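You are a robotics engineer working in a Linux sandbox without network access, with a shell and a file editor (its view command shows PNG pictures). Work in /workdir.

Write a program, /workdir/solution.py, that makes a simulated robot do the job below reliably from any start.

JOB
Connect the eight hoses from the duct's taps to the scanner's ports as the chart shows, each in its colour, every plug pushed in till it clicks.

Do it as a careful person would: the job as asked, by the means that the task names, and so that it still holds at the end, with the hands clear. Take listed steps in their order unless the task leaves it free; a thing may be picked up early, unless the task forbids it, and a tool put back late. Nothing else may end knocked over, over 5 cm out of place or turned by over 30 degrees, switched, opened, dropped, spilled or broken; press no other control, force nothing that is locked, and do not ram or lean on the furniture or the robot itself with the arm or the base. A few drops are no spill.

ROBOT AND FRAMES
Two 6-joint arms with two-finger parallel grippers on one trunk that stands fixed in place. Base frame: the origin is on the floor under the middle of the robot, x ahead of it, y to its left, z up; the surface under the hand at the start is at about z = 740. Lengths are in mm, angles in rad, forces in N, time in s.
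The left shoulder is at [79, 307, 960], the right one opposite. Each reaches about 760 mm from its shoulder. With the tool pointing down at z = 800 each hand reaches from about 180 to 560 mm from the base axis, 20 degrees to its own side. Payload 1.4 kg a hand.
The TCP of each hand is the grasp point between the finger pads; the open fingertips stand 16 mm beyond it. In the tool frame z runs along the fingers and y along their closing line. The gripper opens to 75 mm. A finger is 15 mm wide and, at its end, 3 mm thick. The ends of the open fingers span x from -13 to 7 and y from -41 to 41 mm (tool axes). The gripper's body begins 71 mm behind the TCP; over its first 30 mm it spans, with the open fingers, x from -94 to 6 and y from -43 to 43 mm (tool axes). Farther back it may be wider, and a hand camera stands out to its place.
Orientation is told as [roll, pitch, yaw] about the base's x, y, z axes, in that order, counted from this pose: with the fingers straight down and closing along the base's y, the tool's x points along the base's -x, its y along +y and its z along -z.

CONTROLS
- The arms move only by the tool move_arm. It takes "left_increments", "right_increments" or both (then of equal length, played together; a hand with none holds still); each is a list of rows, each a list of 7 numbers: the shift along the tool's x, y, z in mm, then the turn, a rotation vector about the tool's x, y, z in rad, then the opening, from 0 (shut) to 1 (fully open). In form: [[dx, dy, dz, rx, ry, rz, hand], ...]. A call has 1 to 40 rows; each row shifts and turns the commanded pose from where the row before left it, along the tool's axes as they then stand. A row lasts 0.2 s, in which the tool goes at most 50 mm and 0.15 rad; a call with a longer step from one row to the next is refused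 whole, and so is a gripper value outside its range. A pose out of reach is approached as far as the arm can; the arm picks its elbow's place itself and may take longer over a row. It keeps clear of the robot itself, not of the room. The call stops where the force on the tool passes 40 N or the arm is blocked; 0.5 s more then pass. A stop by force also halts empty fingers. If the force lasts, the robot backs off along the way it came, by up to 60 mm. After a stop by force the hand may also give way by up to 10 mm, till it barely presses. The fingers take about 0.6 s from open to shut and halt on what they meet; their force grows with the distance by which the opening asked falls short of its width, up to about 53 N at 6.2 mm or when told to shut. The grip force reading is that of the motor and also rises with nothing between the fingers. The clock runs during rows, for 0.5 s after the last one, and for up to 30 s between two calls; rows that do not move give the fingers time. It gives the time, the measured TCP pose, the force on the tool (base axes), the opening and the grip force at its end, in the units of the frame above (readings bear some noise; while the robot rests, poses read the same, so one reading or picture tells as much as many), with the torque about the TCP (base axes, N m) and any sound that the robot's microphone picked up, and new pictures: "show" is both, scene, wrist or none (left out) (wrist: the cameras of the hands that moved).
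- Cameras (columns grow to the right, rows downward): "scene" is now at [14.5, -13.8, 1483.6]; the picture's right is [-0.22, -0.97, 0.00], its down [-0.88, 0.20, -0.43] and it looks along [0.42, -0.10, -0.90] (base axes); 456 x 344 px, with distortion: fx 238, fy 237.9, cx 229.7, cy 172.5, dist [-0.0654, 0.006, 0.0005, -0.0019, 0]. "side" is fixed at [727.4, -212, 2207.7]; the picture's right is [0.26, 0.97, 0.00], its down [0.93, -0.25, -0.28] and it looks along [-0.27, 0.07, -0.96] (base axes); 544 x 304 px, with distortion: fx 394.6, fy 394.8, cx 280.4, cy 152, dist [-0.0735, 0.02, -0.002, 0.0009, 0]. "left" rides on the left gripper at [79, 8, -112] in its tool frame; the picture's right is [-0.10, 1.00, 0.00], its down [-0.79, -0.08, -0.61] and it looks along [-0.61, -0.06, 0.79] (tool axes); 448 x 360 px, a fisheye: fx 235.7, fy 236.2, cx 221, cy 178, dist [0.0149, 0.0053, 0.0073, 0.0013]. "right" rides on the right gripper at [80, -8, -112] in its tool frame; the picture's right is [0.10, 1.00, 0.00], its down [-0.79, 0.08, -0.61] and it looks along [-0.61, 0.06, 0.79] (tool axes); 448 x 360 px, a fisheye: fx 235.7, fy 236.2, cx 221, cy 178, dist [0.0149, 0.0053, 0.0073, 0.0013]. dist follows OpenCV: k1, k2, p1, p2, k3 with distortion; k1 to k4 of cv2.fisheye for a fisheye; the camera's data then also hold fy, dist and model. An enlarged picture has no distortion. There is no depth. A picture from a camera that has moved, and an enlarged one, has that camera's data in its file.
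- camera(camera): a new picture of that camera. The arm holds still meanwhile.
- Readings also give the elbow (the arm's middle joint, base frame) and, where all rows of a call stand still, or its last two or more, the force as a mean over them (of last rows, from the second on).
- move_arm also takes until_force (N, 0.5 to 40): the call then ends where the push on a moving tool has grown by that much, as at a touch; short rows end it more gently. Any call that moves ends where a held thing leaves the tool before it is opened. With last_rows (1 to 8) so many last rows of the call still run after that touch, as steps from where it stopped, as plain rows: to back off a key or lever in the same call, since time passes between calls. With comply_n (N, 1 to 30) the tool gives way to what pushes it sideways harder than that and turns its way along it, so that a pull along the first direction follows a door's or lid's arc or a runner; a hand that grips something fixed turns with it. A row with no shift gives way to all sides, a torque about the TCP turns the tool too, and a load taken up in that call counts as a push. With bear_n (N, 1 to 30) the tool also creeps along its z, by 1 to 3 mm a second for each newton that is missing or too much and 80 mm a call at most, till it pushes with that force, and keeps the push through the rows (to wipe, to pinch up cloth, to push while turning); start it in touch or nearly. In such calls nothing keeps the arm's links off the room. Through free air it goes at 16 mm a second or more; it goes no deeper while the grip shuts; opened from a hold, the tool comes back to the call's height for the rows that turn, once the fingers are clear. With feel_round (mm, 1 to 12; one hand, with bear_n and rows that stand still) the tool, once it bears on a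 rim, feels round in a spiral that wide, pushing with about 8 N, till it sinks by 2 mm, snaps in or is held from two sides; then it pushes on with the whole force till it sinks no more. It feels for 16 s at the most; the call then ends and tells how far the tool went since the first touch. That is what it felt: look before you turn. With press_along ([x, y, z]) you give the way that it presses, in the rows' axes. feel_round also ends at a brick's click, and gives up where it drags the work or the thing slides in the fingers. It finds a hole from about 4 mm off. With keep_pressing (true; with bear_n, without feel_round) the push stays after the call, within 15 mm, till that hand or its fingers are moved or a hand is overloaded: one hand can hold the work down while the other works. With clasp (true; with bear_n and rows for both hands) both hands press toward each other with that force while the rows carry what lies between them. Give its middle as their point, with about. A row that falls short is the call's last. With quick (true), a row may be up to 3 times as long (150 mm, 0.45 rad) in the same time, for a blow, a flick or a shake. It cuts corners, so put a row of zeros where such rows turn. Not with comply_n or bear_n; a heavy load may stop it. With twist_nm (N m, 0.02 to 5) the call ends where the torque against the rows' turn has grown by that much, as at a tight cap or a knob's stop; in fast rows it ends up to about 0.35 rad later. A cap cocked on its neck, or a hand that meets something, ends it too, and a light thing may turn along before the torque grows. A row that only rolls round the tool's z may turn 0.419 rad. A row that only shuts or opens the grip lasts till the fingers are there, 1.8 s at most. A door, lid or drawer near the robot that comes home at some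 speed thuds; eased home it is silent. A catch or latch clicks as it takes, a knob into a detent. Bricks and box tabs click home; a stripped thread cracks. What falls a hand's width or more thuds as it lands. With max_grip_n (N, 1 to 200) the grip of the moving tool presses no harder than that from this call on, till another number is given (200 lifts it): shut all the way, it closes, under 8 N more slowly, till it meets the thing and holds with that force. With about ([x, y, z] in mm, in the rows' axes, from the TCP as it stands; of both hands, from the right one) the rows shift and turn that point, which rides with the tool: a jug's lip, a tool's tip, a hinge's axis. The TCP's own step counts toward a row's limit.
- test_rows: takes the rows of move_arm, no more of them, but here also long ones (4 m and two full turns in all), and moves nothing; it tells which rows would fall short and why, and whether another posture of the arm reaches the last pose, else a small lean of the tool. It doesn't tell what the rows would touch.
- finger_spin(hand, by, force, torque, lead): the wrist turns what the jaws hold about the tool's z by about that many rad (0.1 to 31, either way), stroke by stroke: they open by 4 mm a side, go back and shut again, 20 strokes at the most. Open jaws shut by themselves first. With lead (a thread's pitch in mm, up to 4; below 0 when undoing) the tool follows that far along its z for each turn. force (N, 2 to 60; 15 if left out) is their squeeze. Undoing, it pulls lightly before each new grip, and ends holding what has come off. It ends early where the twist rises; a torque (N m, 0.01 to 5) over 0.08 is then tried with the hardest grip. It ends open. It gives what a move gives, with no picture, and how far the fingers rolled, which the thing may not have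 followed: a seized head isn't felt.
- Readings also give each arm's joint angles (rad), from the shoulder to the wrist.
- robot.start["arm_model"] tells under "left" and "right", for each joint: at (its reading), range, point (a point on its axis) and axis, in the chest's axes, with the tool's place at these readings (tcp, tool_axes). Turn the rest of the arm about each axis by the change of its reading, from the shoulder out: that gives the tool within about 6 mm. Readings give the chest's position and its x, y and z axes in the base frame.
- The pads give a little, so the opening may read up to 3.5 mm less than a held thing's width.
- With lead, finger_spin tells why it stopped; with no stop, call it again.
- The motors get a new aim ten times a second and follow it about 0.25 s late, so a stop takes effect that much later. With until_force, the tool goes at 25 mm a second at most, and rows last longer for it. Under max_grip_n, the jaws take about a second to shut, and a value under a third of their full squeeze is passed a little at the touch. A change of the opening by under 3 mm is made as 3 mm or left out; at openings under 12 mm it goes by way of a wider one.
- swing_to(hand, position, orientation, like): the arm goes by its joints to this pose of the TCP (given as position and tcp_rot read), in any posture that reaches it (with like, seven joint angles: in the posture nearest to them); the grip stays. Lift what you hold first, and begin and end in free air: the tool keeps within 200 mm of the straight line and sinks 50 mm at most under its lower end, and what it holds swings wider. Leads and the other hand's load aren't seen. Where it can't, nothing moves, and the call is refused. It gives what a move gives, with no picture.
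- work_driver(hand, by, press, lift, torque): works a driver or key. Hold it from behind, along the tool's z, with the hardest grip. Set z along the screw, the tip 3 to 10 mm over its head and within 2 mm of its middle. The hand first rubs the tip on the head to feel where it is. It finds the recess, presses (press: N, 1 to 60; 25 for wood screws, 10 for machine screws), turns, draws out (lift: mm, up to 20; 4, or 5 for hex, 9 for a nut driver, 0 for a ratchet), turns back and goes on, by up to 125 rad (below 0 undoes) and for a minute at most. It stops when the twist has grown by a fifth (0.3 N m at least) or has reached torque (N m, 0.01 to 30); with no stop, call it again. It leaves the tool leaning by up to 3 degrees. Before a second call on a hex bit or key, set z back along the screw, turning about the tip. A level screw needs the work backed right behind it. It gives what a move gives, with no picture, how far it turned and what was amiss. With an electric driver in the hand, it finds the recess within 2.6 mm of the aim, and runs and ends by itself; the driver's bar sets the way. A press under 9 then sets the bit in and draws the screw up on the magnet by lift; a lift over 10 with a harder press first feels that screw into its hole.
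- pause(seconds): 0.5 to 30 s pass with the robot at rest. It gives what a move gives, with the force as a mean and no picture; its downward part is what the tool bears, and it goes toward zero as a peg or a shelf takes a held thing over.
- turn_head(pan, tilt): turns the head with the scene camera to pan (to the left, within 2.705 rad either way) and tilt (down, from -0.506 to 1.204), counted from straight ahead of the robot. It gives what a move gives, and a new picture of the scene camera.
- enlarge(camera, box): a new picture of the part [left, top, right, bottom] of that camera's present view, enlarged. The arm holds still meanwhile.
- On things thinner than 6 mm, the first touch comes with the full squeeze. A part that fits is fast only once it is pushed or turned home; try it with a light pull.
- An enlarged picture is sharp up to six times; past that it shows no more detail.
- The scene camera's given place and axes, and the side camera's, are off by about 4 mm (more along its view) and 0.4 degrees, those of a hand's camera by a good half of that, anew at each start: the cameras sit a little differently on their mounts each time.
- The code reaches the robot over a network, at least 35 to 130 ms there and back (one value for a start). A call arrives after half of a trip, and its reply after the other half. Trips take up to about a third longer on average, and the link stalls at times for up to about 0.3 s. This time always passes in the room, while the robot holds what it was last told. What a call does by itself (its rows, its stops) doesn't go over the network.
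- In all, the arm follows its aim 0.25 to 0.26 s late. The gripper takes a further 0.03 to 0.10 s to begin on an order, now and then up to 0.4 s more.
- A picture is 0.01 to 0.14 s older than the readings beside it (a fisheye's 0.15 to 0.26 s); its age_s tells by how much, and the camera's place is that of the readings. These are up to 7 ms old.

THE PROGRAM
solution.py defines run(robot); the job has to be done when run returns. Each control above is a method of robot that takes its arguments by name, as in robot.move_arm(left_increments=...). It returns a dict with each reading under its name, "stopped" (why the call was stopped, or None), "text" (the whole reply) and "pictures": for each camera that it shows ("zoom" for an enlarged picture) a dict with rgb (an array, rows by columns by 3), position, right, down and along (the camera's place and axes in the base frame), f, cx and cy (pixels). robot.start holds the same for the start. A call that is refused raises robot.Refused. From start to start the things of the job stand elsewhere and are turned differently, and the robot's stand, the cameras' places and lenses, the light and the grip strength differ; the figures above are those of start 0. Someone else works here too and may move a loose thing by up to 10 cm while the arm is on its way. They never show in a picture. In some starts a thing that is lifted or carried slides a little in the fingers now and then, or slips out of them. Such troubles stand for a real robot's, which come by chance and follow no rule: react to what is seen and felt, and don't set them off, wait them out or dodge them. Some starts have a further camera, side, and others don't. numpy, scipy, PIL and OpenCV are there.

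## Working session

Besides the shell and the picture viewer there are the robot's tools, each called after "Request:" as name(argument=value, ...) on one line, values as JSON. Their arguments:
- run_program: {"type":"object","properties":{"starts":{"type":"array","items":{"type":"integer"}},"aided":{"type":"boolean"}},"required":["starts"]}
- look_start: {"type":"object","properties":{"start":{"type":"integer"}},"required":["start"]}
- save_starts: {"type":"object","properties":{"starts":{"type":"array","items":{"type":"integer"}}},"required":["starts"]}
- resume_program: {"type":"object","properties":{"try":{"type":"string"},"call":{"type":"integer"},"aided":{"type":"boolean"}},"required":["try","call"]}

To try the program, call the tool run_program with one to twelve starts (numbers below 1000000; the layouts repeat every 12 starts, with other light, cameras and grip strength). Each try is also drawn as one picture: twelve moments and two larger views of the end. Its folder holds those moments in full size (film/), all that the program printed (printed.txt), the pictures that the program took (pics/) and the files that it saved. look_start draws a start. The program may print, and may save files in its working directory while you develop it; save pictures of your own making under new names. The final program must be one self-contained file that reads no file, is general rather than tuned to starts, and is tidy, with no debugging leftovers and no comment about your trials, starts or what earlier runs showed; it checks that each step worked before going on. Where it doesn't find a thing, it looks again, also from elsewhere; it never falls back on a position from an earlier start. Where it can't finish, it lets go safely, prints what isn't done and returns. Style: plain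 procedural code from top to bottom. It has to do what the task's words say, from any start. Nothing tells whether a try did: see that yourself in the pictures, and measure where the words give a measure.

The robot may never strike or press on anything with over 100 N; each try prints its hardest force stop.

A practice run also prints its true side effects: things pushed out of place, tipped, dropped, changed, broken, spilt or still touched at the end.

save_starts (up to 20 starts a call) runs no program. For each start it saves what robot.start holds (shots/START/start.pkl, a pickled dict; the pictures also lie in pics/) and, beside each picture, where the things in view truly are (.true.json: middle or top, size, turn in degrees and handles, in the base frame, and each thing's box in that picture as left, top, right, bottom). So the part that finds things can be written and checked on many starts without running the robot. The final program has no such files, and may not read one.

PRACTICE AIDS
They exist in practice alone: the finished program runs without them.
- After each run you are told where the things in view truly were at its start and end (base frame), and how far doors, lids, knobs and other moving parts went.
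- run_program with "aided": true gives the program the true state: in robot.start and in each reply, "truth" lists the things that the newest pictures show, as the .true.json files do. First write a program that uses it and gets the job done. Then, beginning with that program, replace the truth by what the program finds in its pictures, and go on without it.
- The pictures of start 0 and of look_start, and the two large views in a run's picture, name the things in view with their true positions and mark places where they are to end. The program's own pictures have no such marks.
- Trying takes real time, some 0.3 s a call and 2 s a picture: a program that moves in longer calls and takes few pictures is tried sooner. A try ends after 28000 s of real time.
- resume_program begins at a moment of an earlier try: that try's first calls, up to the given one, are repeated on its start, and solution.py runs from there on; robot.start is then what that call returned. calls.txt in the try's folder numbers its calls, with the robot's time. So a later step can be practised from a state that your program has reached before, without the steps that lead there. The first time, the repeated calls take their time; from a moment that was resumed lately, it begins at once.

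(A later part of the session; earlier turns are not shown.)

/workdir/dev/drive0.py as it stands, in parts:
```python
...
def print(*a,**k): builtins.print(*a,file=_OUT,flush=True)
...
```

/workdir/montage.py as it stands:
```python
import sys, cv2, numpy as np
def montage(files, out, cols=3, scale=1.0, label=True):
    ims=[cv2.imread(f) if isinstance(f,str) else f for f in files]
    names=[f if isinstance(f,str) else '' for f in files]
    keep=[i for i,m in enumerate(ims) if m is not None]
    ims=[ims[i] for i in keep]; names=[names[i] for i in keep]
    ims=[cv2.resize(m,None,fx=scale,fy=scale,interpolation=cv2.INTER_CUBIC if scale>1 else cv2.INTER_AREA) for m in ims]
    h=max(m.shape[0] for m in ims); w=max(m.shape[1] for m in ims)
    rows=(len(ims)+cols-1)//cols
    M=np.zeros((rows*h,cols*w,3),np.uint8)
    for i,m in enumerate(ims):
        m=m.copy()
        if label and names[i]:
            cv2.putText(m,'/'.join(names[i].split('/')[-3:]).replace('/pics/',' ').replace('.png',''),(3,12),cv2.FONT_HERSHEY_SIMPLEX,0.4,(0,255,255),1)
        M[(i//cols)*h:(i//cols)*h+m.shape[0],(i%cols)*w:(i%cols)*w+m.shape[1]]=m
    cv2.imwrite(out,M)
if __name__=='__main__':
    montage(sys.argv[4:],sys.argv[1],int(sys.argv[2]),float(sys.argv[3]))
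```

```bash
cd /workdir; awk '$1>=344 && $1<=367' runs/047_start40/out.txt | cut -c1-330; sed -n 361,366p runs/047_start40/calls.txt; echo; awk '$1>=343 && $1<=351' runs/047_start43/out.txt | cut -c1-330; echo;  awk '$1>=262 && $1<=270' runs/047_start47/out.txt | cut -c1-330; grep -l "left the tool" runs/*/out.txt
```

```text
 344  522.8 choices (634 203 b278 s12 o33: 3.9)
 347  530.1 lying l [639. 207. 752.] pin 6.3 y -3.6 dep 77.6 th 56.6 side 9.9 roll 3 mis 0.00 q 0.00 w 50.4
 349  532.2 lying l [639. 211. 755.] pin 4.4 y -0.5 dep 28.6 th 59.3 side 11.8 roll 2 mis 0.00 q 0.89 w 33.3
 352  535.6 lying l [638. 209. 756.] pin 5.5 y 3.6 dep 19.0 th 55.6 side 12.9 roll 0 mis 0.00 q 0.89 w 33.3
 355  539.0 lying l [639. 209. 756.] pin 8.8 y 0.4 dep 21.2 th 58.5 side 11.4 roll 2 mis 0.00 q 0.86 w 33.3
 358  542.4 lying l [639. 208. 755.] pin 9.1 y -1.0 dep 15.8 th 61.7 side 11.8 roll 2 mis 0.00 q 0.86 w 33.3
 361  546.2 held l [641. 209. 865.] pin 8.8 y 0.1 dep 16.2 th 61.3 side 4.3 roll -1 mis 0.07 q 0.91 w 13.7
 364  557.3   !! move_arm ['heard: thud, thud', 'stopped in row 26 (left hand): the held thing left the tool; the commanded pose is now the measured one']
 364  563.4 TROUBLE an arm was held up
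 364  563.4 LOST left 0.0
 365  563.4   !! move_arm ['heard: thud, thud']
 366  565.8 ====== ('A', '3', 'red')
 366  565.8 checkpoint
361 546.3 s enlarge
362 553.3 s move_arm
363 557.3 s move_arm
364 563.4 s move_arm
365 564.6 s move_arm
366 565.8 s move_arm

 344  516.2 lying r [ 286. -382.  745.] pin 4.7 y -1.1 dep 31.1 th 55.3 side 0.9 roll 2 mis 0.00 q 0.84 w 33.0
 347  519.6 lying r [ 286. -380.  745.] pin 8.0 y -4.6 dep 12.9 th 55.0 side -0.6 roll 1 mis 0.00 q 0.91 w 32.7
 349  521.1   !! move_arm ['stopped in row 6 (right hand): the held thing left the tool; the commanded pose is now the measured one']
 349  522.8 TROUBLE an arm was held up
 349  522.8 LOST right 0.0
 351  525.3 ====== ('E', '7', 'blue')
 351  525.3 checkpoint

 263  394.8 lying l [532. 335. 738.] pin 10.2 y -1.3 dep 30.1 th 54.5 side -5.6 roll 2 mis 0.00 q 0.85 w 32.5
 266  398.5 lying l [532. 335. 738.] pin 7.9 y 0.7 dep 13.4 th 54.8 side -6.0 roll 1 mis 0.00 q 0.87 w 32.5
 268  400.4   !! move_arm ['stopped in row 6 (left hand): the held thing left the tool; the commanded pose is now the measured one']
 268  402.0   move l [530. 343. 862.] err [ -1.   -0.2 -16.8] [-0.1  0.4  0.2] sag [ 1  5 -6  4  2 -1] F [0.0, -0.5, -0.6]
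 268  402.0 TROUBLE an arm was held up
 268  402.0 LOST left 0.0
 270  404.8 ====== ('A', '3', 'red')
 270  404.8 checkpoint
runs/024_start3/out.txt
runs/028_start3/out.txt
runs/031_start9/out.txt
runs/035_start9/out.txt
runs/037_start16/out.txt
runs/037_start8/out.txt
runs/042_start9/out.txt
runs/047_start40/out.txt
runs/047_start43/out.txt
runs/047_start47/out.txt
```

```bash
cd /workdir; python3 montage.py tmp/m.png 4 0.7 runs/047_start40/0344_table.jpg runs/047_start40/03[45]*_lying.jpg runs/047_start40/036*_held.jpg 2>&1 | tail -1; ls runs/047_start40/03[456]*
```

```text
runs/047_start40/0344_table.jpg
runs/047_start40/0347_lying.jpg
runs/047_start40/0349_lying.jpg
runs/047_start40/0352_lying.jpg
runs/047_start40/0355_lying.jpg
runs/047_start40/0358_lying.jpg
runs/047_start40/0361_held.jpg
```

View /workdir/tmp/m.png

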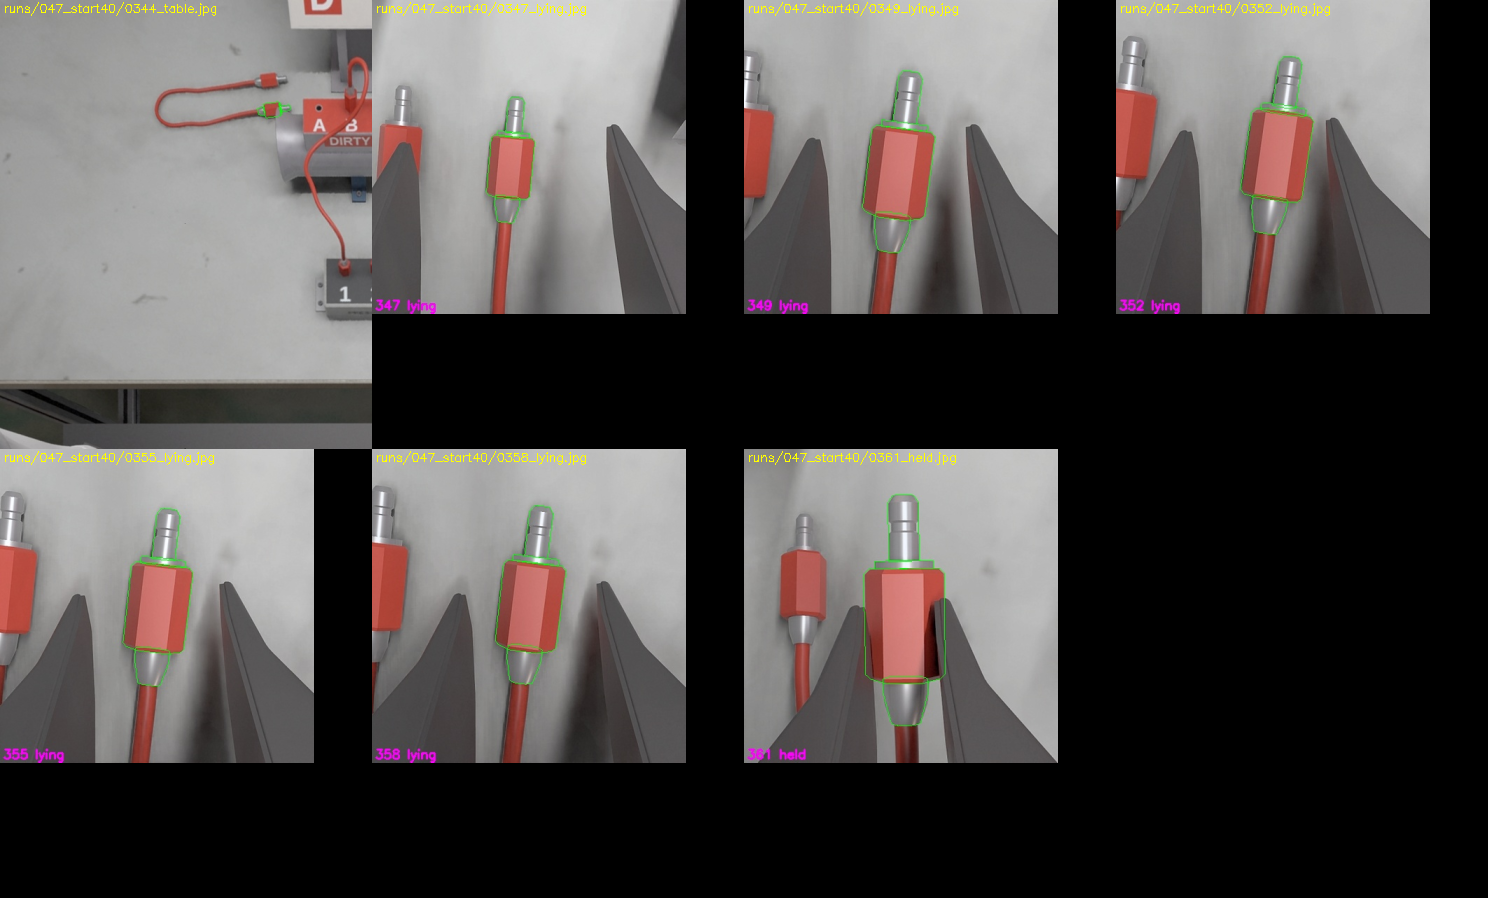

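```bash
cd /workdir; for r in 024_start3 028_start3 031_start9 035_start9 037_start16 037_start8 042_start9; do echo "## $r"; grep -B3 -A2 "left the tool" runs/$r/out.txt | cut -c1-200; done; echo; python3 - <<'EOF'
import re,glob,numpy as np
D=[]
for f in sorted(glob.glob('/workdir/runs/04[27]_start*/out.txt')):
    prev=''
    for l in open(f):
        t=l[12:]
        m=re.match(r'held (\w) .* pin (\S+) y (\S+) dep (\S+) th (\S+) side (\S+) roll (\S+) mis (\S+) q (\S+) w (\S+)',t)
        if m and prev.startswith('lying'): D.append([float(x) for x in m.groups()[1:]]+[f[14:25],l[:4]])
        if t.startswith(('lying','held','hanging')): prev=t
A=np.array([d[:9] for d in D]); np.set_printoptions(precision=1,suppress=True)
print(len(A)); print(np.percentile(A,[0,5,25,50,75,95,100],axis=0))
for d in D:
    if d[2]>15 or abs(d[4])>2.5 or d[8]>13.5 or d[8]<12.3: print(d)
EOF
```

```text
## 024_start3
 149  168.0   track left 0.624
 149  168.0 watch l D s 0.03 ahead 4.8 left -10.6 h -11.3 view 5.2 -9.8 lean 1.2 held [13.  -0.6 28.8]
 149  168.0   press 38 extra 0.0
 150  168.0   !! move_arm ['stopped in row 6 (left hand): the held thing left the tool; the commanded pose is now the measured one']
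 151  170.0   track left 0.303
 152  170.0 held l [545. -62. 851.] pin 13.2 y 3.4 dep 15.5 th 46.4 side -4.8 roll 11 mis 0.49 q 0.42 w 0.0
## 028_start3
 104  120.2   !! move_arm ['stopped in row 5 (right hand): the arm was blocked; the commanded pose is now the measured one']
 105  122.9 STEP push 15 [-0.6  2.3 -8.1] lag [0 0 5 6 2 3] | seen [-0.5  0.4 -7.6] depth 8.4 th 53.3 lean 1.5 q 0.71 s 0.97
 107  124.6 STEP ease [-0.5  2.4 -8.2] lag [ 1  2  4  5 -2  0] | seen [-0.4  0.4 -7.6] depth 8.3 th 53.0 lean 1.2 q 0.72 s 0.97
 109  127.2   !! move_arm ['stopped in row 6 (left hand): the held thing left the tool; the commanded pose is now the measured one']
 109  128.9   move l [ 545.   -5. 1010.] err [ -1.7 -10.2  12.6] [-1.7 -2.4 -3.6] sag [ -3 -30 -16  21  -8   4] F [-0.4, -0.2, 0.9]
 109  128.9   move r [375. -75. 948.] err [ -2.1  16.3 -23.5] [-0.1  1.2  2. ] sag [  1 -10   2 -19  -3   0] F [-1.3, -0.5, -1.7]
## 031_start9
 345  501.5 TROUBLE the fingers did not close on the plug
 345  501.5 ====== ('E', '7', 'blue')
 345  501.5 checkpoint
 346  501.5   !! move_arm ['stopped in row 7 (right hand): the held thing left the tool; the commanded pose is now the measured one']
 346  503.4   move r [ 335. -233.  930.] err [ -5.4  -1.6 -18.3] [0.2 1.8 0.1] sag [ -9  30  29 -30 -14  11] F [0.6, 0.3, 0.1]
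 347  507.6   move r [ 250. -500. 1020.] err [ -1.9  -6.5 -14.2] [ 0.5  2.  -0. ] sag [ -3   6  13 -12  -3   2] F [0.6, 0.3, -0.8]
--
 376  562.5 hanging l [354.  22. 953.] pin 9.8 y 1.1 dep 40.6 th 57.4 side 4.3 roll 25 mis 0.05 q 0.92 w 40.1
 378  564.9 hanging l [353.  21. 953.] pin 9.2 y -1.9 dep 11.4 th 54.7 side -0.2 roll 25 mis 0.05 q 0.89 w 40.1
 380  567.0 held l [355.  22. 953.] pin 9.5 y 0.3 dep 10.3 th 54.6 side 0.3 roll 27 mis 0.07 q 0.85 w 13.2
 381  567.0   !! move_arm ['stopped in row 18 (right hand): the held thing left the tool; the commanded pose is now the measured one']
 381  572.8 TROUBLE an arm was held up
 382  574.0 ====== ('E', '7', 'blue')
## 035_start9
  21   22.9 lying l [337. 327. 743.] pin 5.9 y -4.7 dep 85.5 th 54.2 side -4.9 roll 6 mis 0.00 q 0.00 w 32.4
  23   25.4 lying l [338. 328. 745.] pin 4.6 y -2.1 dep 29.7 th 55.7 side -0.6 roll 1 mis 0.00 q 0.89 w 32.4
  25   27.1 lying l [339. 328. 744.] pin 6.2 y -1.6 dep 12.4 th 55.5 side 0.2 roll 1 mis 0.00 q 0.93 w 32.4
  27   28.7   !! move_arm ['heard: thud', 'stopped in row 7 (left hand): the held thing left the tool; the commanded pose is now the measured one']
  27   30.5 TROUBLE an arm was held up
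  31   39.9   parked left [-1. -4.  7. -4.  3.  4.]
## 037_start16
 620  900.9 hanging l [ 408.   20. 1009.] pin 9.1 y 5.3 dep 11.3 th 58.9 side 0.9 roll -14 mis 0.03 q 0.84 w 74.5
 621  903.5 LOST left 30.2
 621  903.5 TROUBLE the fingers did not close on the plug
 624  906.5   !! move_arm ['stopped in row 15 (left hand): the held thing left the tool; the commanded pose is now the measured one']
 624  910.1   move l [ 190.  560. 1020.] err [ 135.7 -353.6   18.4] [  1.  -46.  -81.1] sag [  5   6 -26  18  -9 -14] F [0.3, -0.4, 0.1]
 624  910.1   move r [ 190. -560. 1020.] err [179.4 358.1 144.6] [-53.8 -76.8  66.9] sag [  0   6  -4 -11  -1   0] F [0.3, -1.5, -1.3]
## 037_start8
 695  971.4   !! move_arm ['stopped in row 13 (right hand): the arm was blocked; the commanded pose is now the measured one']
 695  974.5   move l [ 190.  560. 1020.] err [ 143.9 -499.3   46.4] [  3.3 -61.1 -89.8] sag [  1  -1 -10  -6   2   2] F [0.4, -3.8, 0.1]
 695  974.5   move r [ 190. -560. 1020.] err [244.7 460.1 118.4] [-23.9 -82.9 146.9] sag [ -2   2 -11  -2   3   2] F [-3.0, 3.7, -1.4]
 696  974.5   !! swing_to ['stopped (left hand): the held thing left the tool; the commanded pose is now the measured one']
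 696  975.9   parked left [1239.  295. -397.  758.  255.  -42.]
 697  977.5   parked right [ -4.   7. -12.   7.  10.  -9.]
## 042_start9
 569  949.5 hanging l [ 362.  -34. 1051.] pin 4.8 y -1.1 dep 6.6 th 55.4 side -0.0 roll -8 mis 0.04 q 0.90 w 41.8
 572  953.9 hanging l [ 361.  -33. 1050.] pin 9.5 y -1.4 dep 8.2 th 56.7 side -0.3 roll -8 mis 0.03 q 0.92 w 41.8
 574  956.0 held l [ 363.  -33. 1051.] pin 8.6 y 0.5 dep 8.7 th 57.3 side -0.0 roll -14 mis 0.08 q 0.87 w 14.4
 575  956.0   !! move_arm ['stopped in row 19 (right hand): the held thing left the tool; the commanded pose is now the measured one']
 575  962.2 TROUBLE an arm was held up
 575  962.2 LOST right 0.0

195
[[  3.7  -1.6  10.   47.3  -1.7 -30.    0.    0.8  12.8]
 [  4.7  -1.   11.8  54.3  -0.7  -5.3   0.    0.8  14.2]
 [  6.4  -0.4  12.7  54.8  -0.2  -2.    0.    0.9  14.6]
 [  7.6   0.   13.4  55.2   0.    0.    0.1   0.9  14.7]
 [  8.7   0.4  14.   55.6   0.3   2.    0.1   0.9  15. ]
 [ 10.3   1.2  15.   61.1   0.9   7.3   0.1   0.9  15.1]
 [ 13.2   2.   16.2  64.3   4.3  30.    0.1   0.9  15.2]]
[6.3, 0.3, 12.0, 54.3, -0.1, 1.0, 0.04, 0.89, 15.0, '042_start0/', '  29']
[6.9, 0.4, 12.3, 54.8, -0.7, 1.0, 0.04, 0.88, 15.0, '042_start0/', ' 100']
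[8.2, 0.9, 11.9, 55.6, 0.1, 1.0, 0.04, 0.9, 14.8, '042_start0/', ' 176']
[6.2, -0.0, 12.0, 54.8, 0.0, -2.0, 0.05, 0.89, 15.0, '042_start0/', ' 268']
[8.9, -0.4, 14.4, 55.1, 0.5, -2.0, 0.04, 0.86, 14.6, '042_start0/', ' 349']
[10.9, -1.0, 14.8, 55.3, -1.7, -4.0, 0.04, 0.9, 14.4, '042_start0/', ' 422']
[10.6, -0.4, 12.7, 60.9, 0.3, 1.0, 0.04, 0.84, 14.4, '042_start0/', ' 601']
[8.0, 0.3, 14.0, 55.0, -0.0, 7.0, 0.05, 0.9, 14.4, '042_start1/', '  29']
[8.4, 0.1, 13.3, 56.8, -0.0, 7.0, 0.05, 0.9, 14.4, '042_start1/', ' 176']
[8.9, -0.0, 13.2, 54.9, 0.2, 5.0, 0.05, 0.9, 14.4, '042_start1/', ' 275']
[7.6, 0.0, 13.5, 54.7, 0.3, 7.0, 0.06, 0.87, 14.4, '042_start1/', ' 488']
[9.1, 0.7, 13.3, 55.9, 0.4, 0.0, 0.06, 0.88, 14.8, '042_start1/', ' 581']
[8.9, 0.4, 14.0, 54.8, 0.2, -0.0, 0.05, 0.86, 14.8, '042_start1/', ' 655']
[9.5, 0.6, 13.6, 57.4, 1.0, -2.0, 0.06, 0.86, 14.8, '042_start1/', ' 774']
[6.5, 0.0, 10.9, 52.5, 0.2, 13.0, 0.04, 0.86, 14.8, '042_start1/', ' 867']
[7.0, -0.4, 12.4, 55.3, -0.4, 16.0, 0.06, 0.85, 14.1, '042_start1/', ' 960']
[9.3, 0.5, 14.6, 58.9, -0.1, 8.0, 0.05, 0.9, 14.4, '042_start1/', '1069']
[7.2, 0.1, 13.6, 54.6, 0.2, -5.0, 0.05, 0.89, 14.8, '042_start10', '  29']
[5.9, -0.1, 13.7, 54.5, -0.1, -5.0, 0.04, 0.9, 15.1, '042_start10', '  99']
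[8.2, 0.1, 14.8, 57.5, 0.9, -3.0, 0.05, 0.91, 14.8, '042_start10', ' 200']
[6.4, 0.2, 13.0, 54.9, 0.1, -4.0, 0.04, 0.9, 15.1, '042_start10', ' 309']
[6.0, 1.2, 15.3, 55.5, -0.2, -3.0, 0.05, 0.88, 14.8, '042_start10', ' 404']
[5.9, 1.3, 13.4, 55.2, -0.1, -3.0, 0.05, 0.88, 15.1, '042_start10', ' 552']
[4.9, 0.8, 14.0, 54.7, 0.3, -2.0, 0.05, 0.92, 15.1, '042_start10', ' 627']
[6.4, 1.4, 13.3, 56.0, -0.1, -3.0, 0.05, 0.89, 15.1, '042_start10', ' 855']
[6.6, 0.2, 13.2, 55.2, -0.3, 3.0, 0.06, 0.92, 15.0, '042_start11', '  29']
[7.3, 0.0, 13.3, 54.7, -0.2, 2.0, 0.05, 0.86, 15.0, '042_start11', ' 102']
[9.7, 0.4, 13.5, 54.7, 0.3, 3.0, 0.05, 0.92, 14.7, '042_start11', ' 197']
[7.3, 0.2, 13.3, 54.9, -0.2, 3.0, 0.05, 0.91, 15.0, '042_start11', ' 335']
[9.5, 0.6, 14.0, 55.3, -0.1, -3.0, 0.05, 0.92, 14.6, '042_start11', ' 426']
[10.6, 0.3, 14.5, 54.6, -0.2, -4.0, 0.05, 0.88, 14.7, '042_start11', ' 500']
[7.9, 0.5, 14.2, 54.7, 0.3, -3.0, 0.05, 0.91, 15.0, '042_start11', ' 579']
[7.5, 0.4, 13.6, 54.3, 0.6, -4.0, 0.04, 0.89, 15.0, '042_start11', ' 683']
[7.4, 0.0, 13.1, 54.9, 0.0, 6.0, 0.05, 0.87, 14.9, '042_start2/', '  29']
[6.9, 0.5, 13.2, 55.0, 0.2, 5.0, 0.05, 0.86, 14.9, '042_start2/', ' 114']
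[7.2, -0.1, 13.7, 55.3, -0.8, 6.0, 0.05, 0.9, 14.9, '042_start2/', ' 225']
[5.3, 0.3, 13.4, 55.4, 0.1, 6.0, 0.06, 0.89, 14.9, '042_start2/', ' 334']
[10.2, -1.3, 14.7, 55.2, 0.6, -0.0, 0.04, 0.89, 14.6, '042_start2/', ' 447']
[10.3, -1.6, 13.5, 54.8, -1.4, 2.0, 0.04, 0.85, 14.6, '042_start2/', ' 530']
[8.7, -1.4, 15.2, 62.3, -0.0, -1.0, 0.05, 0.92, 14.6, '042_start2/', ' 616']
[8.0, -0.8, 13.8, 54.8, 0.6, 2.0, 0.04, 0.87, 14.6, '042_start2/', ' 822']
[4.8, -0.2, 12.5, 55.2, -0.3, -0.0, 0.05, 0.87, 14.9, '042_start3/', '  29']
[9.0, -0.1, 12.8, 55.7, -0.1, -0.0, 0.05, 0.88, 14.6, '042_start3/', ' 102']
[7.1, -0.3, 14.2, 55.0, -1.2, 0.0, 0.06, 0.89, 14.6, '042_start3/', ' 175']
[4.2, -0.4, 12.5, 54.6, -0.1, -1.0, 0.05, 0.9, 14.9, '042_start3/', ' 267']
[8.8, 0.8, 13.5, 55.3, 0.0, -3.0, 0.05, 0.88, 14.6, '042_start3/', ' 339']
[9.2, 0.9, 13.8, 54.7, 0.4, -2.0, 0.05, 0.88, 14.6, '042_start3/', ' 408']
[7.4, 0.9, 13.2, 54.7, 0.4, -1.0, 0.05, 0.89, 14.6, '042_start3/', ' 480']
[7.3, 1.2, 13.2, 54.6, 0.3, -1.0, 0.04, 0.89, 14.9, '042_start3/', ' 614']
[4.7, 0.1, 13.3, 55.4, 0.1, 1.0, 0.06, 0.89, 15.0, '042_start4/', '  29']
[7.6, 0.0, 13.9, 55.1, 0.4, 3.0, 0.05, 0.9, 14.6, '042_start4/', ' 102']
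[9.1, 0.3, 15.0, 58.3, 0.4, 3.0, 0.05, 0.89, 14.6, '042_start4/', ' 182']
[4.5, 0.4, 13.8, 55.2, -0.1, 3.0, 0.04, 0.91, 15.0, '042_start4/', ' 273']
[7.4, 0.1, 14.5, 54.9, 0.4, -3.0, 0.05, 0.87, 14.6, '042_start4/', ' 346']
[7.4, -0.4, 14.6, 54.9, 0.5, -4.0, 0.05, 0.89, 14.6, '042_start4/', ' 430']
[8.3, 0.3, 14.6, 54.0, 0.5, -3.0, 0.04, 0.87, 14.6, '042_start4/', ' 508']
[9.0, 0.1, 14.4, 54.3, 1.1, -3.0, 0.04, 0.88, 14.6, '042_start4/', ' 618']
[4.4, -0.1, 11.6, 55.6, -0.2, 1.0, 0.05, 0.85, 15.0, '042_start5/', '  31']
[4.8, 0.5, 12.0, 55.4, 0.2, 1.0, 0.04, 0.89, 15.1, '042_start5/', ' 105']
[4.3, -0.1, 11.8, 58.5, 0.1, 3.0, 0.05, 0.87, 15.0, '042_start5/', ' 202']
[6.4, 0.2, 10.7, 47.3, -0.1, -2.0, 0.04, 0.86, 15.0, '042_start5/', ' 495']
[3.8, -0.0, 11.6, 55.6, -0.0, 0.0, 0.05, 0.91, 15.0, '042_start5/', ' 613']
[6.8, 1.1, 12.9, 55.6, 0.3, -3.0, 0.05, 0.86, 14.5, '042_start5/', ' 772']
[6.2, 0.7, 13.7, 61.0, 1.2, -2.0, 0.05, 0.9, 14.8, '042_start5/', ' 885']
[7.8, 0.9, 12.9, 55.2, 0.8, -2.0, 0.05, 0.86, 14.8, '042_start5/', '1076']
[8.5, 0.8, 12.9, 53.2, -0.1, 17.0, 0.05, 0.85, 14.2, '042_start5/', '1130']
[9.2, 1.0, 12.8, 58.2, 0.6, -3.0, 0.05, 0.89, 14.5, '042_start5/', '1230']
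[8.8, 0.2, 13.4, 55.3, -0.2, 1.0, 0.05, 0.87, 14.7, '042_start6/', '  29']
[9.1, 0.1, 12.8, 55.3, -0.8, 2.0, 0.05, 0.88, 14.7, '042_start6/', '  99']
[7.4, -0.4, 12.9, 54.8, 0.3, -1.0, 0.04, 0.87, 14.9, '042_start6/', ' 176']
[8.4, -0.1, 12.1, 55.6, -0.4, 2.0, 0.05, 0.89, 14.7, '042_start6/', ' 268']
[5.7, 1.2, 13.8, 55.0, -0.1, -2.0, 0.05, 0.88, 14.9, '042_start6/', ' 337']
[5.0, 2.0, 12.4, 55.0, 0.1, -1.0, 0.04, 0.87, 14.9, '042_start6/', ' 412']
[8.5, 1.7, 14.3, 61.1, 0.9, -1.0, 0.04, 0.88, 14.7, '042_start6/', ' 490']
[8.3, 1.4, 12.7, 59.3, -0.5, 13.0, 0.04, 0.87, 14.5, '042_start6/', ' 661']
[5.4, 0.0, 12.6, 54.8, -0.2, 1.0, 0.05, 0.89, 15.0, '042_start7/', '  29']
[5.9, -0.0, 12.7, 54.8, -0.2, 1.0, 0.04, 0.87, 15.0, '042_start7/', ' 100']
[4.9, 0.0, 12.4, 55.1, -0.1, 1.0, 0.05, 0.88, 15.0, '042_start7/', ' 173']
[5.1, -0.1, 14.0, 54.9, -0.4, 2.0, 0.04, 0.91, 15.0, '042_start7/', ' 244']
[7.2, 1.1, 11.8, 55.2, -0.2, 2.0, 0.04, 0.86, 15.0, '042_start7/', ' 324']
[8.1, 1.0, 12.9, 55.0, -0.2, 1.0, 0.05, 0.87, 14.6, '042_start7/', ' 396']
[8.7, 1.3, 14.5, 55.1, 1.0, -0.0, 0.04, 0.87, 14.6, '042_start7/', ' 468']
[7.0, 0.8, 12.0, 54.9, 0.2, 1.0, 0.04, 0.87, 15.0, '042_start7/', ' 558']
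[8.2, 0.1, 11.9, 55.1, 0.1, -2.0, 0.04, 0.88, 15.0, '042_start8/', '  29']
[4.3, 0.5, 13.4, 55.3, -0.1, -1.0, 0.04, 0.87, 15.0, '042_start8/', ' 114']
[7.7, 0.0, 11.8, 55.3, -0.1, -1.0, 0.05, 0.87, 15.0, '042_start8/', ' 214']
[8.8, 0.1, 12.9, 55.0, 0.1, 2.0, 0.04, 0.89, 14.9, '042_start9/', '  29']
[8.5, -0.1, 12.7, 54.6, 0.2, 2.0, 0.05, 0.89, 14.9, '042_start9/', ' 103']
[6.0, 0.4, 12.3, 59.2, 0.1, 4.0, 0.05, 0.87, 15.1, '042_start9/', ' 176']
[7.6, -0.2, 12.4, 54.4, 0.1, 1.0, 0.05, 0.88, 14.9, '042_start9/', ' 294']
[8.1, -1.1, 13.9, 55.2, -0.2, 4.0, 0.04, 0.89, 14.9, '042_start9/', ' 555']
[10.0, -1.0, 13.9, 58.3, -0.2, 4.0, 0.04, 0.89, 14.9, '042_start9/', ' 789']
[9.2, -0.8, 13.8, 57.6, -0.2, 4.0, 0.04, 0.88, 14.9, '042_start9/', ' 897']
[5.2, -0.1, 12.2, 54.8, -0.3, 1.0, 0.05, 0.86, 15.0, '047_start36', '  29']
[7.7, -0.4, 12.7, 55.6, 0.2, -0.0, 0.05, 0.88, 14.7, '047_start36', ' 108']
[4.4, -0.3, 12.1, 55.3, -0.0, 1.0, 0.05, 0.88, 15.0, '047_start36', ' 191']
[5.6, -0.1, 13.5, 54.9, -0.6, 1.0, 0.05, 0.9, 14.7, '047_start36', ' 326']
[7.7, -1.2, 13.7, 55.4, 0.6, -2.0, 0.05, 0.86, 14.7, '047_start36', ' 425']
[8.7, -1.2, 13.9, 54.5, 0.7, -4.0, 0.05, 0.89, 14.7, '047_start36', ' 523']
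[8.8, -0.9, 14.0, 54.6, -0.3, 2.0, 0.04, 0.84, 14.7, '047_start36', ' 633']
[8.1, -0.8, 14.0, 55.2, 0.5, -0.0, 0.04, 0.89, 14.7, '047_start36', ' 726']
[7.0, 0.5, 14.3, 55.5, 0.5, 7.0, 0.06, 0.87, 14.6, '047_start37', '  29']
[8.6, 0.1, 14.7, 57.6, -0.7, 9.0, 0.06, 0.83, 14.3, '047_start37', ' 152']
[7.4, 0.1, 14.5, 54.8, -0.9, 7.0, 0.05, 0.87, 14.6, '047_start37', ' 270']
[5.7, 0.7, 14.0, 60.6, 0.3, -0.0, 0.05, 0.9, 14.6, '047_start37', ' 538']
[9.6, 0.7, 12.9, 55.7, 0.3, -1.0, 0.05, 0.85, 14.6, '047_start37', ' 749']
[8.0, 0.8, 13.6, 60.6, 0.9, 1.0, 0.05, 0.88, 14.6, '047_start37', ' 862']
[8.6, 0.1, 13.6, 55.2, -0.0, 6.0, 0.04, 0.87, 15.0, '047_start38', '  29']
[7.6, -0.0, 13.0, 55.3, -0.4, 5.0, 0.05, 0.86, 15.0, '047_start38', ' 126']
[7.2, -0.1, 13.7, 54.8, -0.3, 5.0, 0.05, 0.9, 15.0, '047_start38', ' 236']
[8.4, -0.3, 13.1, 55.2, -0.5, 7.0, 0.05, 0.89, 15.0, '047_start38', ' 348']
[5.6, -1.0, 13.4, 57.9, -0.1, 1.0, 0.05, 0.9, 15.0, '047_start38', ' 456']
[8.2, -1.1, 13.5, 55.1, 0.3, 2.0, 0.04, 0.86, 15.0, '047_start38', ' 570']
[8.6, -1.3, 15.2, 62.5, 0.5, -1.0, 0.05, 0.9, 15.0, '047_start38', ' 671']
[7.8, -0.9, 14.3, 55.4, 0.5, 2.0, 0.04, 0.88, 15.0, '047_start38', ' 864']
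[4.5, -0.0, 12.0, 55.3, -0.2, 1.0, 0.05, 0.89, 15.2, '047_start39', '  29']
[7.4, -0.4, 11.9, 55.2, -0.1, -0.0, 0.05, 0.88, 15.2, '047_start39', ' 101']
[6.6, -0.4, 13.6, 54.6, -0.5, 1.0, 0.05, 0.91, 14.8, '047_start39', ' 179']
[8.2, -0.4, 12.4, 55.8, -0.3, 0.0, 0.04, 0.88, 14.8, '047_start39', ' 307']
[7.4, -0.4, 14.0, 54.6, 0.1, -2.0, 0.06, 0.86, 15.2, '047_start39', ' 399']
[8.7, -0.1, 13.6, 55.0, 0.3, -2.0, 0.05, 0.89, 15.2, '047_start39', ' 477']
[8.3, -0.1, 13.5, 54.8, 0.2, -2.0, 0.05, 0.89, 15.2, '047_start39', ' 556']
[4.6, -0.1, 12.1, 55.4, -0.3, 2.0, 0.05, 0.91, 15.1, '047_start40', '  29']
[6.4, -0.2, 11.7, 55.0, -0.1, 1.0, 0.05, 0.88, 15.1, '047_start40', ' 102']
[10.0, -0.3, 15.7, 58.0, 1.0, 5.0, 0.05, 0.87, 14.3, '047_start40', ' 188']
[8.8, 0.1, 16.2, 61.3, 4.3, -1.0, 0.07, 0.91, 13.7, '047_start40', ' 361']
[7.3, -0.6, 14.6, 55.1, -0.6, -2.0, 0.05, 0.87, 14.6, '047_start40', ' 495']
[8.2, -0.7, 14.4, 55.3, 0.3, -3.0, 0.05, 0.89, 14.6, '047_start40', ' 568']
[6.9, -0.6, 14.2, 54.4, 0.1, -3.0, 0.04, 0.89, 14.6, '047_start40', ' 663']
[8.7, 0.3, 12.6, 56.1, -0.4, 1.0, 0.06, 0.88, 14.5, '047_start41', '  34']
[5.1, 0.2, 11.7, 56.0, 0.2, 1.0, 0.05, 0.87, 14.8, '047_start41', ' 113']
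[8.6, 0.8, 14.7, 56.8, 0.2, 2.0, 0.06, 0.89, 14.5, '047_start41', ' 197']
[3.7, 0.4, 12.0, 55.6, -0.0, 2.0, 0.05, 0.9, 15.0, '047_start41', ' 452']
[10.7, 0.2, 13.4, 55.3, 1.2, -4.0, 0.04, 0.87, 14.5, '047_start41', ' 532']
[9.2, 0.5, 13.2, 57.8, 1.0, -5.0, 0.04, 0.89, 14.5, '047_start41', ' 617']
[10.3, 1.2, 15.3, 62.4, 0.9, -2.0, 0.05, 0.86, 14.4, '047_start41', ' 722']
[7.4, 0.7, 13.9, 55.0, 0.6, -3.0, 0.04, 0.87, 14.5, '047_start41', ' 904']
[7.0, -0.1, 13.0, 55.1, -0.1, 1.0, 0.05, 0.89, 14.5, '047_start42', '  29']
[7.9, -0.5, 13.9, 55.0, -0.4, 1.0, 0.06, 0.89, 14.7, '047_start42', ' 104']
[6.7, -0.7, 14.5, 54.4, -0.7, 0.0, 0.05, 0.88, 14.7, '047_start42', ' 179']
[8.1, -0.4, 13.1, 55.1, -0.4, 0.0, 0.05, 0.87, 14.7, '047_start42', ' 277']
[6.5, 0.4, 14.3, 55.1, 0.0, -1.0, 0.05, 0.87, 14.7, '047_start42', ' 350']
[4.9, 0.2, 13.2, 54.7, 0.1, 0.0, 0.05, 0.85, 14.7, '047_start42', ' 430']
[7.1, 0.3, 13.9, 57.8, 0.1, -1.0, 0.04, 0.84, 14.7, '047_start42', ' 512']
[8.1, -0.4, 12.5, 55.6, -0.3, 1.0, 0.05, 0.88, 15.0, '047_start43', '  29']
[5.4, -0.5, 13.4, 54.8, -0.3, 1.0, 0.05, 0.9, 15.0, '047_start43', ' 103']
[6.3, -0.7, 13.2, 55.0, -0.3, 2.0, 0.05, 0.88, 15.0, '047_start43', ' 181']
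[5.6, -0.4, 12.4, 54.9, -0.6, 2.0, 0.05, 0.9, 15.0, '047_start43', ' 263']
[9.5, -0.7, 14.0, 62.5, -0.3, 1.0, 0.05, 0.88, 14.7, '047_start43', ' 392']
[7.8, -0.6, 12.7, 58.6, 0.5, -0.0, 0.04, 0.86, 15.0, '047_start43', ' 505']
[7.5, -0.7, 13.0, 54.8, 0.2, 0.0, 0.04, 0.87, 14.7, '047_start43', ' 872']
[7.2, -0.6, 13.5, 55.5, 0.1, 2.0, 0.04, 0.87, 14.7, '047_start43', ' 967']
[5.0, -0.9, 11.0, 61.0, 0.2, -14.0, 0.06, 0.9, 14.7, '047_start43', '1052']
[11.6, -0.7, 13.4, 60.9, -0.2, 1.0, 0.05, 0.88, 14.7, '047_start43', '1229']
[4.8, -0.2, 12.0, 55.0, -0.0, -2.0, 0.05, 0.89, 15.1, '047_start44', '  29']
[6.1, -0.1, 11.7, 55.0, -0.0, -2.0, 0.05, 0.89, 15.1, '047_start44', ' 117']
[6.8, -0.2, 12.1, 54.7, 0.0, -1.0, 0.05, 0.89, 14.8, '047_start44', ' 206']
[5.4, -0.3, 12.3, 55.2, 0.5, -4.0, 0.12, 0.87, 15.1, '047_start44', ' 317']
[9.2, -0.8, 14.2, 55.4, -0.5, -6.0, 0.05, 0.86, 14.5, '047_start44', ' 410']
[4.8, -0.4, 14.1, 54.8, 0.2, -7.0, 0.06, 0.86, 14.8, '047_start44', ' 514']
[8.2, -1.0, 14.9, 54.7, -0.1, -6.0, 0.05, 0.88, 14.5, '047_start44', ' 680']
[8.8, -0.6, 15.0, 55.2, -0.5, -7.0, 0.05, 0.87, 14.5, '047_start44', ' 859']
[6.6, 0.4, 12.8, 54.9, 0.6, 0.0, 0.05, 0.86, 15.0, '047_start45', '  29']
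[9.1, 0.5, 13.5, 55.3, -0.3, 3.0, 0.05, 0.87, 14.7, '047_start45', ' 105']
[8.1, 0.6, 13.3, 55.4, 0.1, 3.0, 0.05, 0.9, 15.0, '047_start45', ' 250']
[7.9, 0.4, 14.4, 56.6, -0.5, 6.0, 0.06, 0.87, 14.7, '047_start45', ' 375']
[13.2, 0.4, 16.0, 56.8, 1.0, 8.0, 0.05, 0.91, 14.4, '047_start45', ' 699']
[9.8, 0.8, 13.7, 59.0, -0.9, 3.0, 0.06, 0.84, 14.7, '047_start45', ' 881']
[7.2, 1.3, 14.0, 58.7, 0.1, 4.0, 0.06, 0.87, 14.7, '047_start45', ' 982']
[10.9, 0.4, 14.1, 55.5, -0.1, 2.0, 0.05, 0.87, 14.7, '047_start45', '1090']
[10.6, 1.2, 14.7, 55.3, -1.1, 5.0, 0.05, 0.89, 14.7, '047_start45', '1186']
[6.0, -0.4, 13.2, 55.2, -0.1, -5.0, 0.05, 0.89, 14.7, '047_start46', '  29']
[7.6, -0.3, 12.5, 55.4, -0.3, -4.0, 0.05, 0.89, 15.0, '047_start46', ' 112']
[6.9, -0.3, 13.6, 57.7, 0.2, -3.0, 0.04, 0.9, 14.7, '047_start46', ' 189']
[10.2, -0.7, 13.3, 55.2, -0.6, -4.0, 0.04, 0.89, 14.7, '047_start46', ' 326']
[9.1, 0.1, 12.8, 55.5, -0.5, -2.0, 0.05, 0.88, 14.7, '047_start46', ' 515']
[5.5, 0.2, 15.0, 54.5, 0.7, -3.0, 0.06, 0.92, 14.7, '047_start46', ' 663']
[5.9, -0.1, 13.0, 55.0, 0.1, -3.0, 0.05, 0.88, 15.0, '047_start46', ' 739']
[6.4, -0.2, 13.4, 55.5, 0.2, -3.0, 0.04, 0.88, 15.0, '047_start46', ' 929']
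[5.6, -0.6, 13.1, 54.7, -0.6, 3.0, 0.05, 0.88, 14.9, '047_start47', '  29']
[6.5, -0.4, 13.4, 54.8, -0.9, 3.0, 0.05, 0.9, 15.2, '047_start47', ' 115']
[8.4, -0.7, 15.0, 54.9, 0.5, 5.0, 0.05, 0.88, 14.6, '047_start47', ' 195']
[7.6, -0.7, 13.3, 54.7, -0.4, 2.0, 0.04, 0.89, 14.9, '047_start47', ' 289']
[8.3, -0.4, 14.4, 54.4, -0.0, -4.0, 0.06, 0.89, 14.6, '047_start47', ' 367']
[8.6, -0.4, 15.9, 54.2, 0.5, -5.0, 0.06, 0.88, 14.6, '047_start47', ' 448']
[8.4, -0.3, 14.9, 54.3, 0.3, -4.0, 0.05, 0.89, 14.6, '047_start47', ' 526']
[9.0, -0.1, 14.9, 54.3, 1.1, -4.0, 0.05, 0.86, 14.6, '047_start47', ' 605']
```

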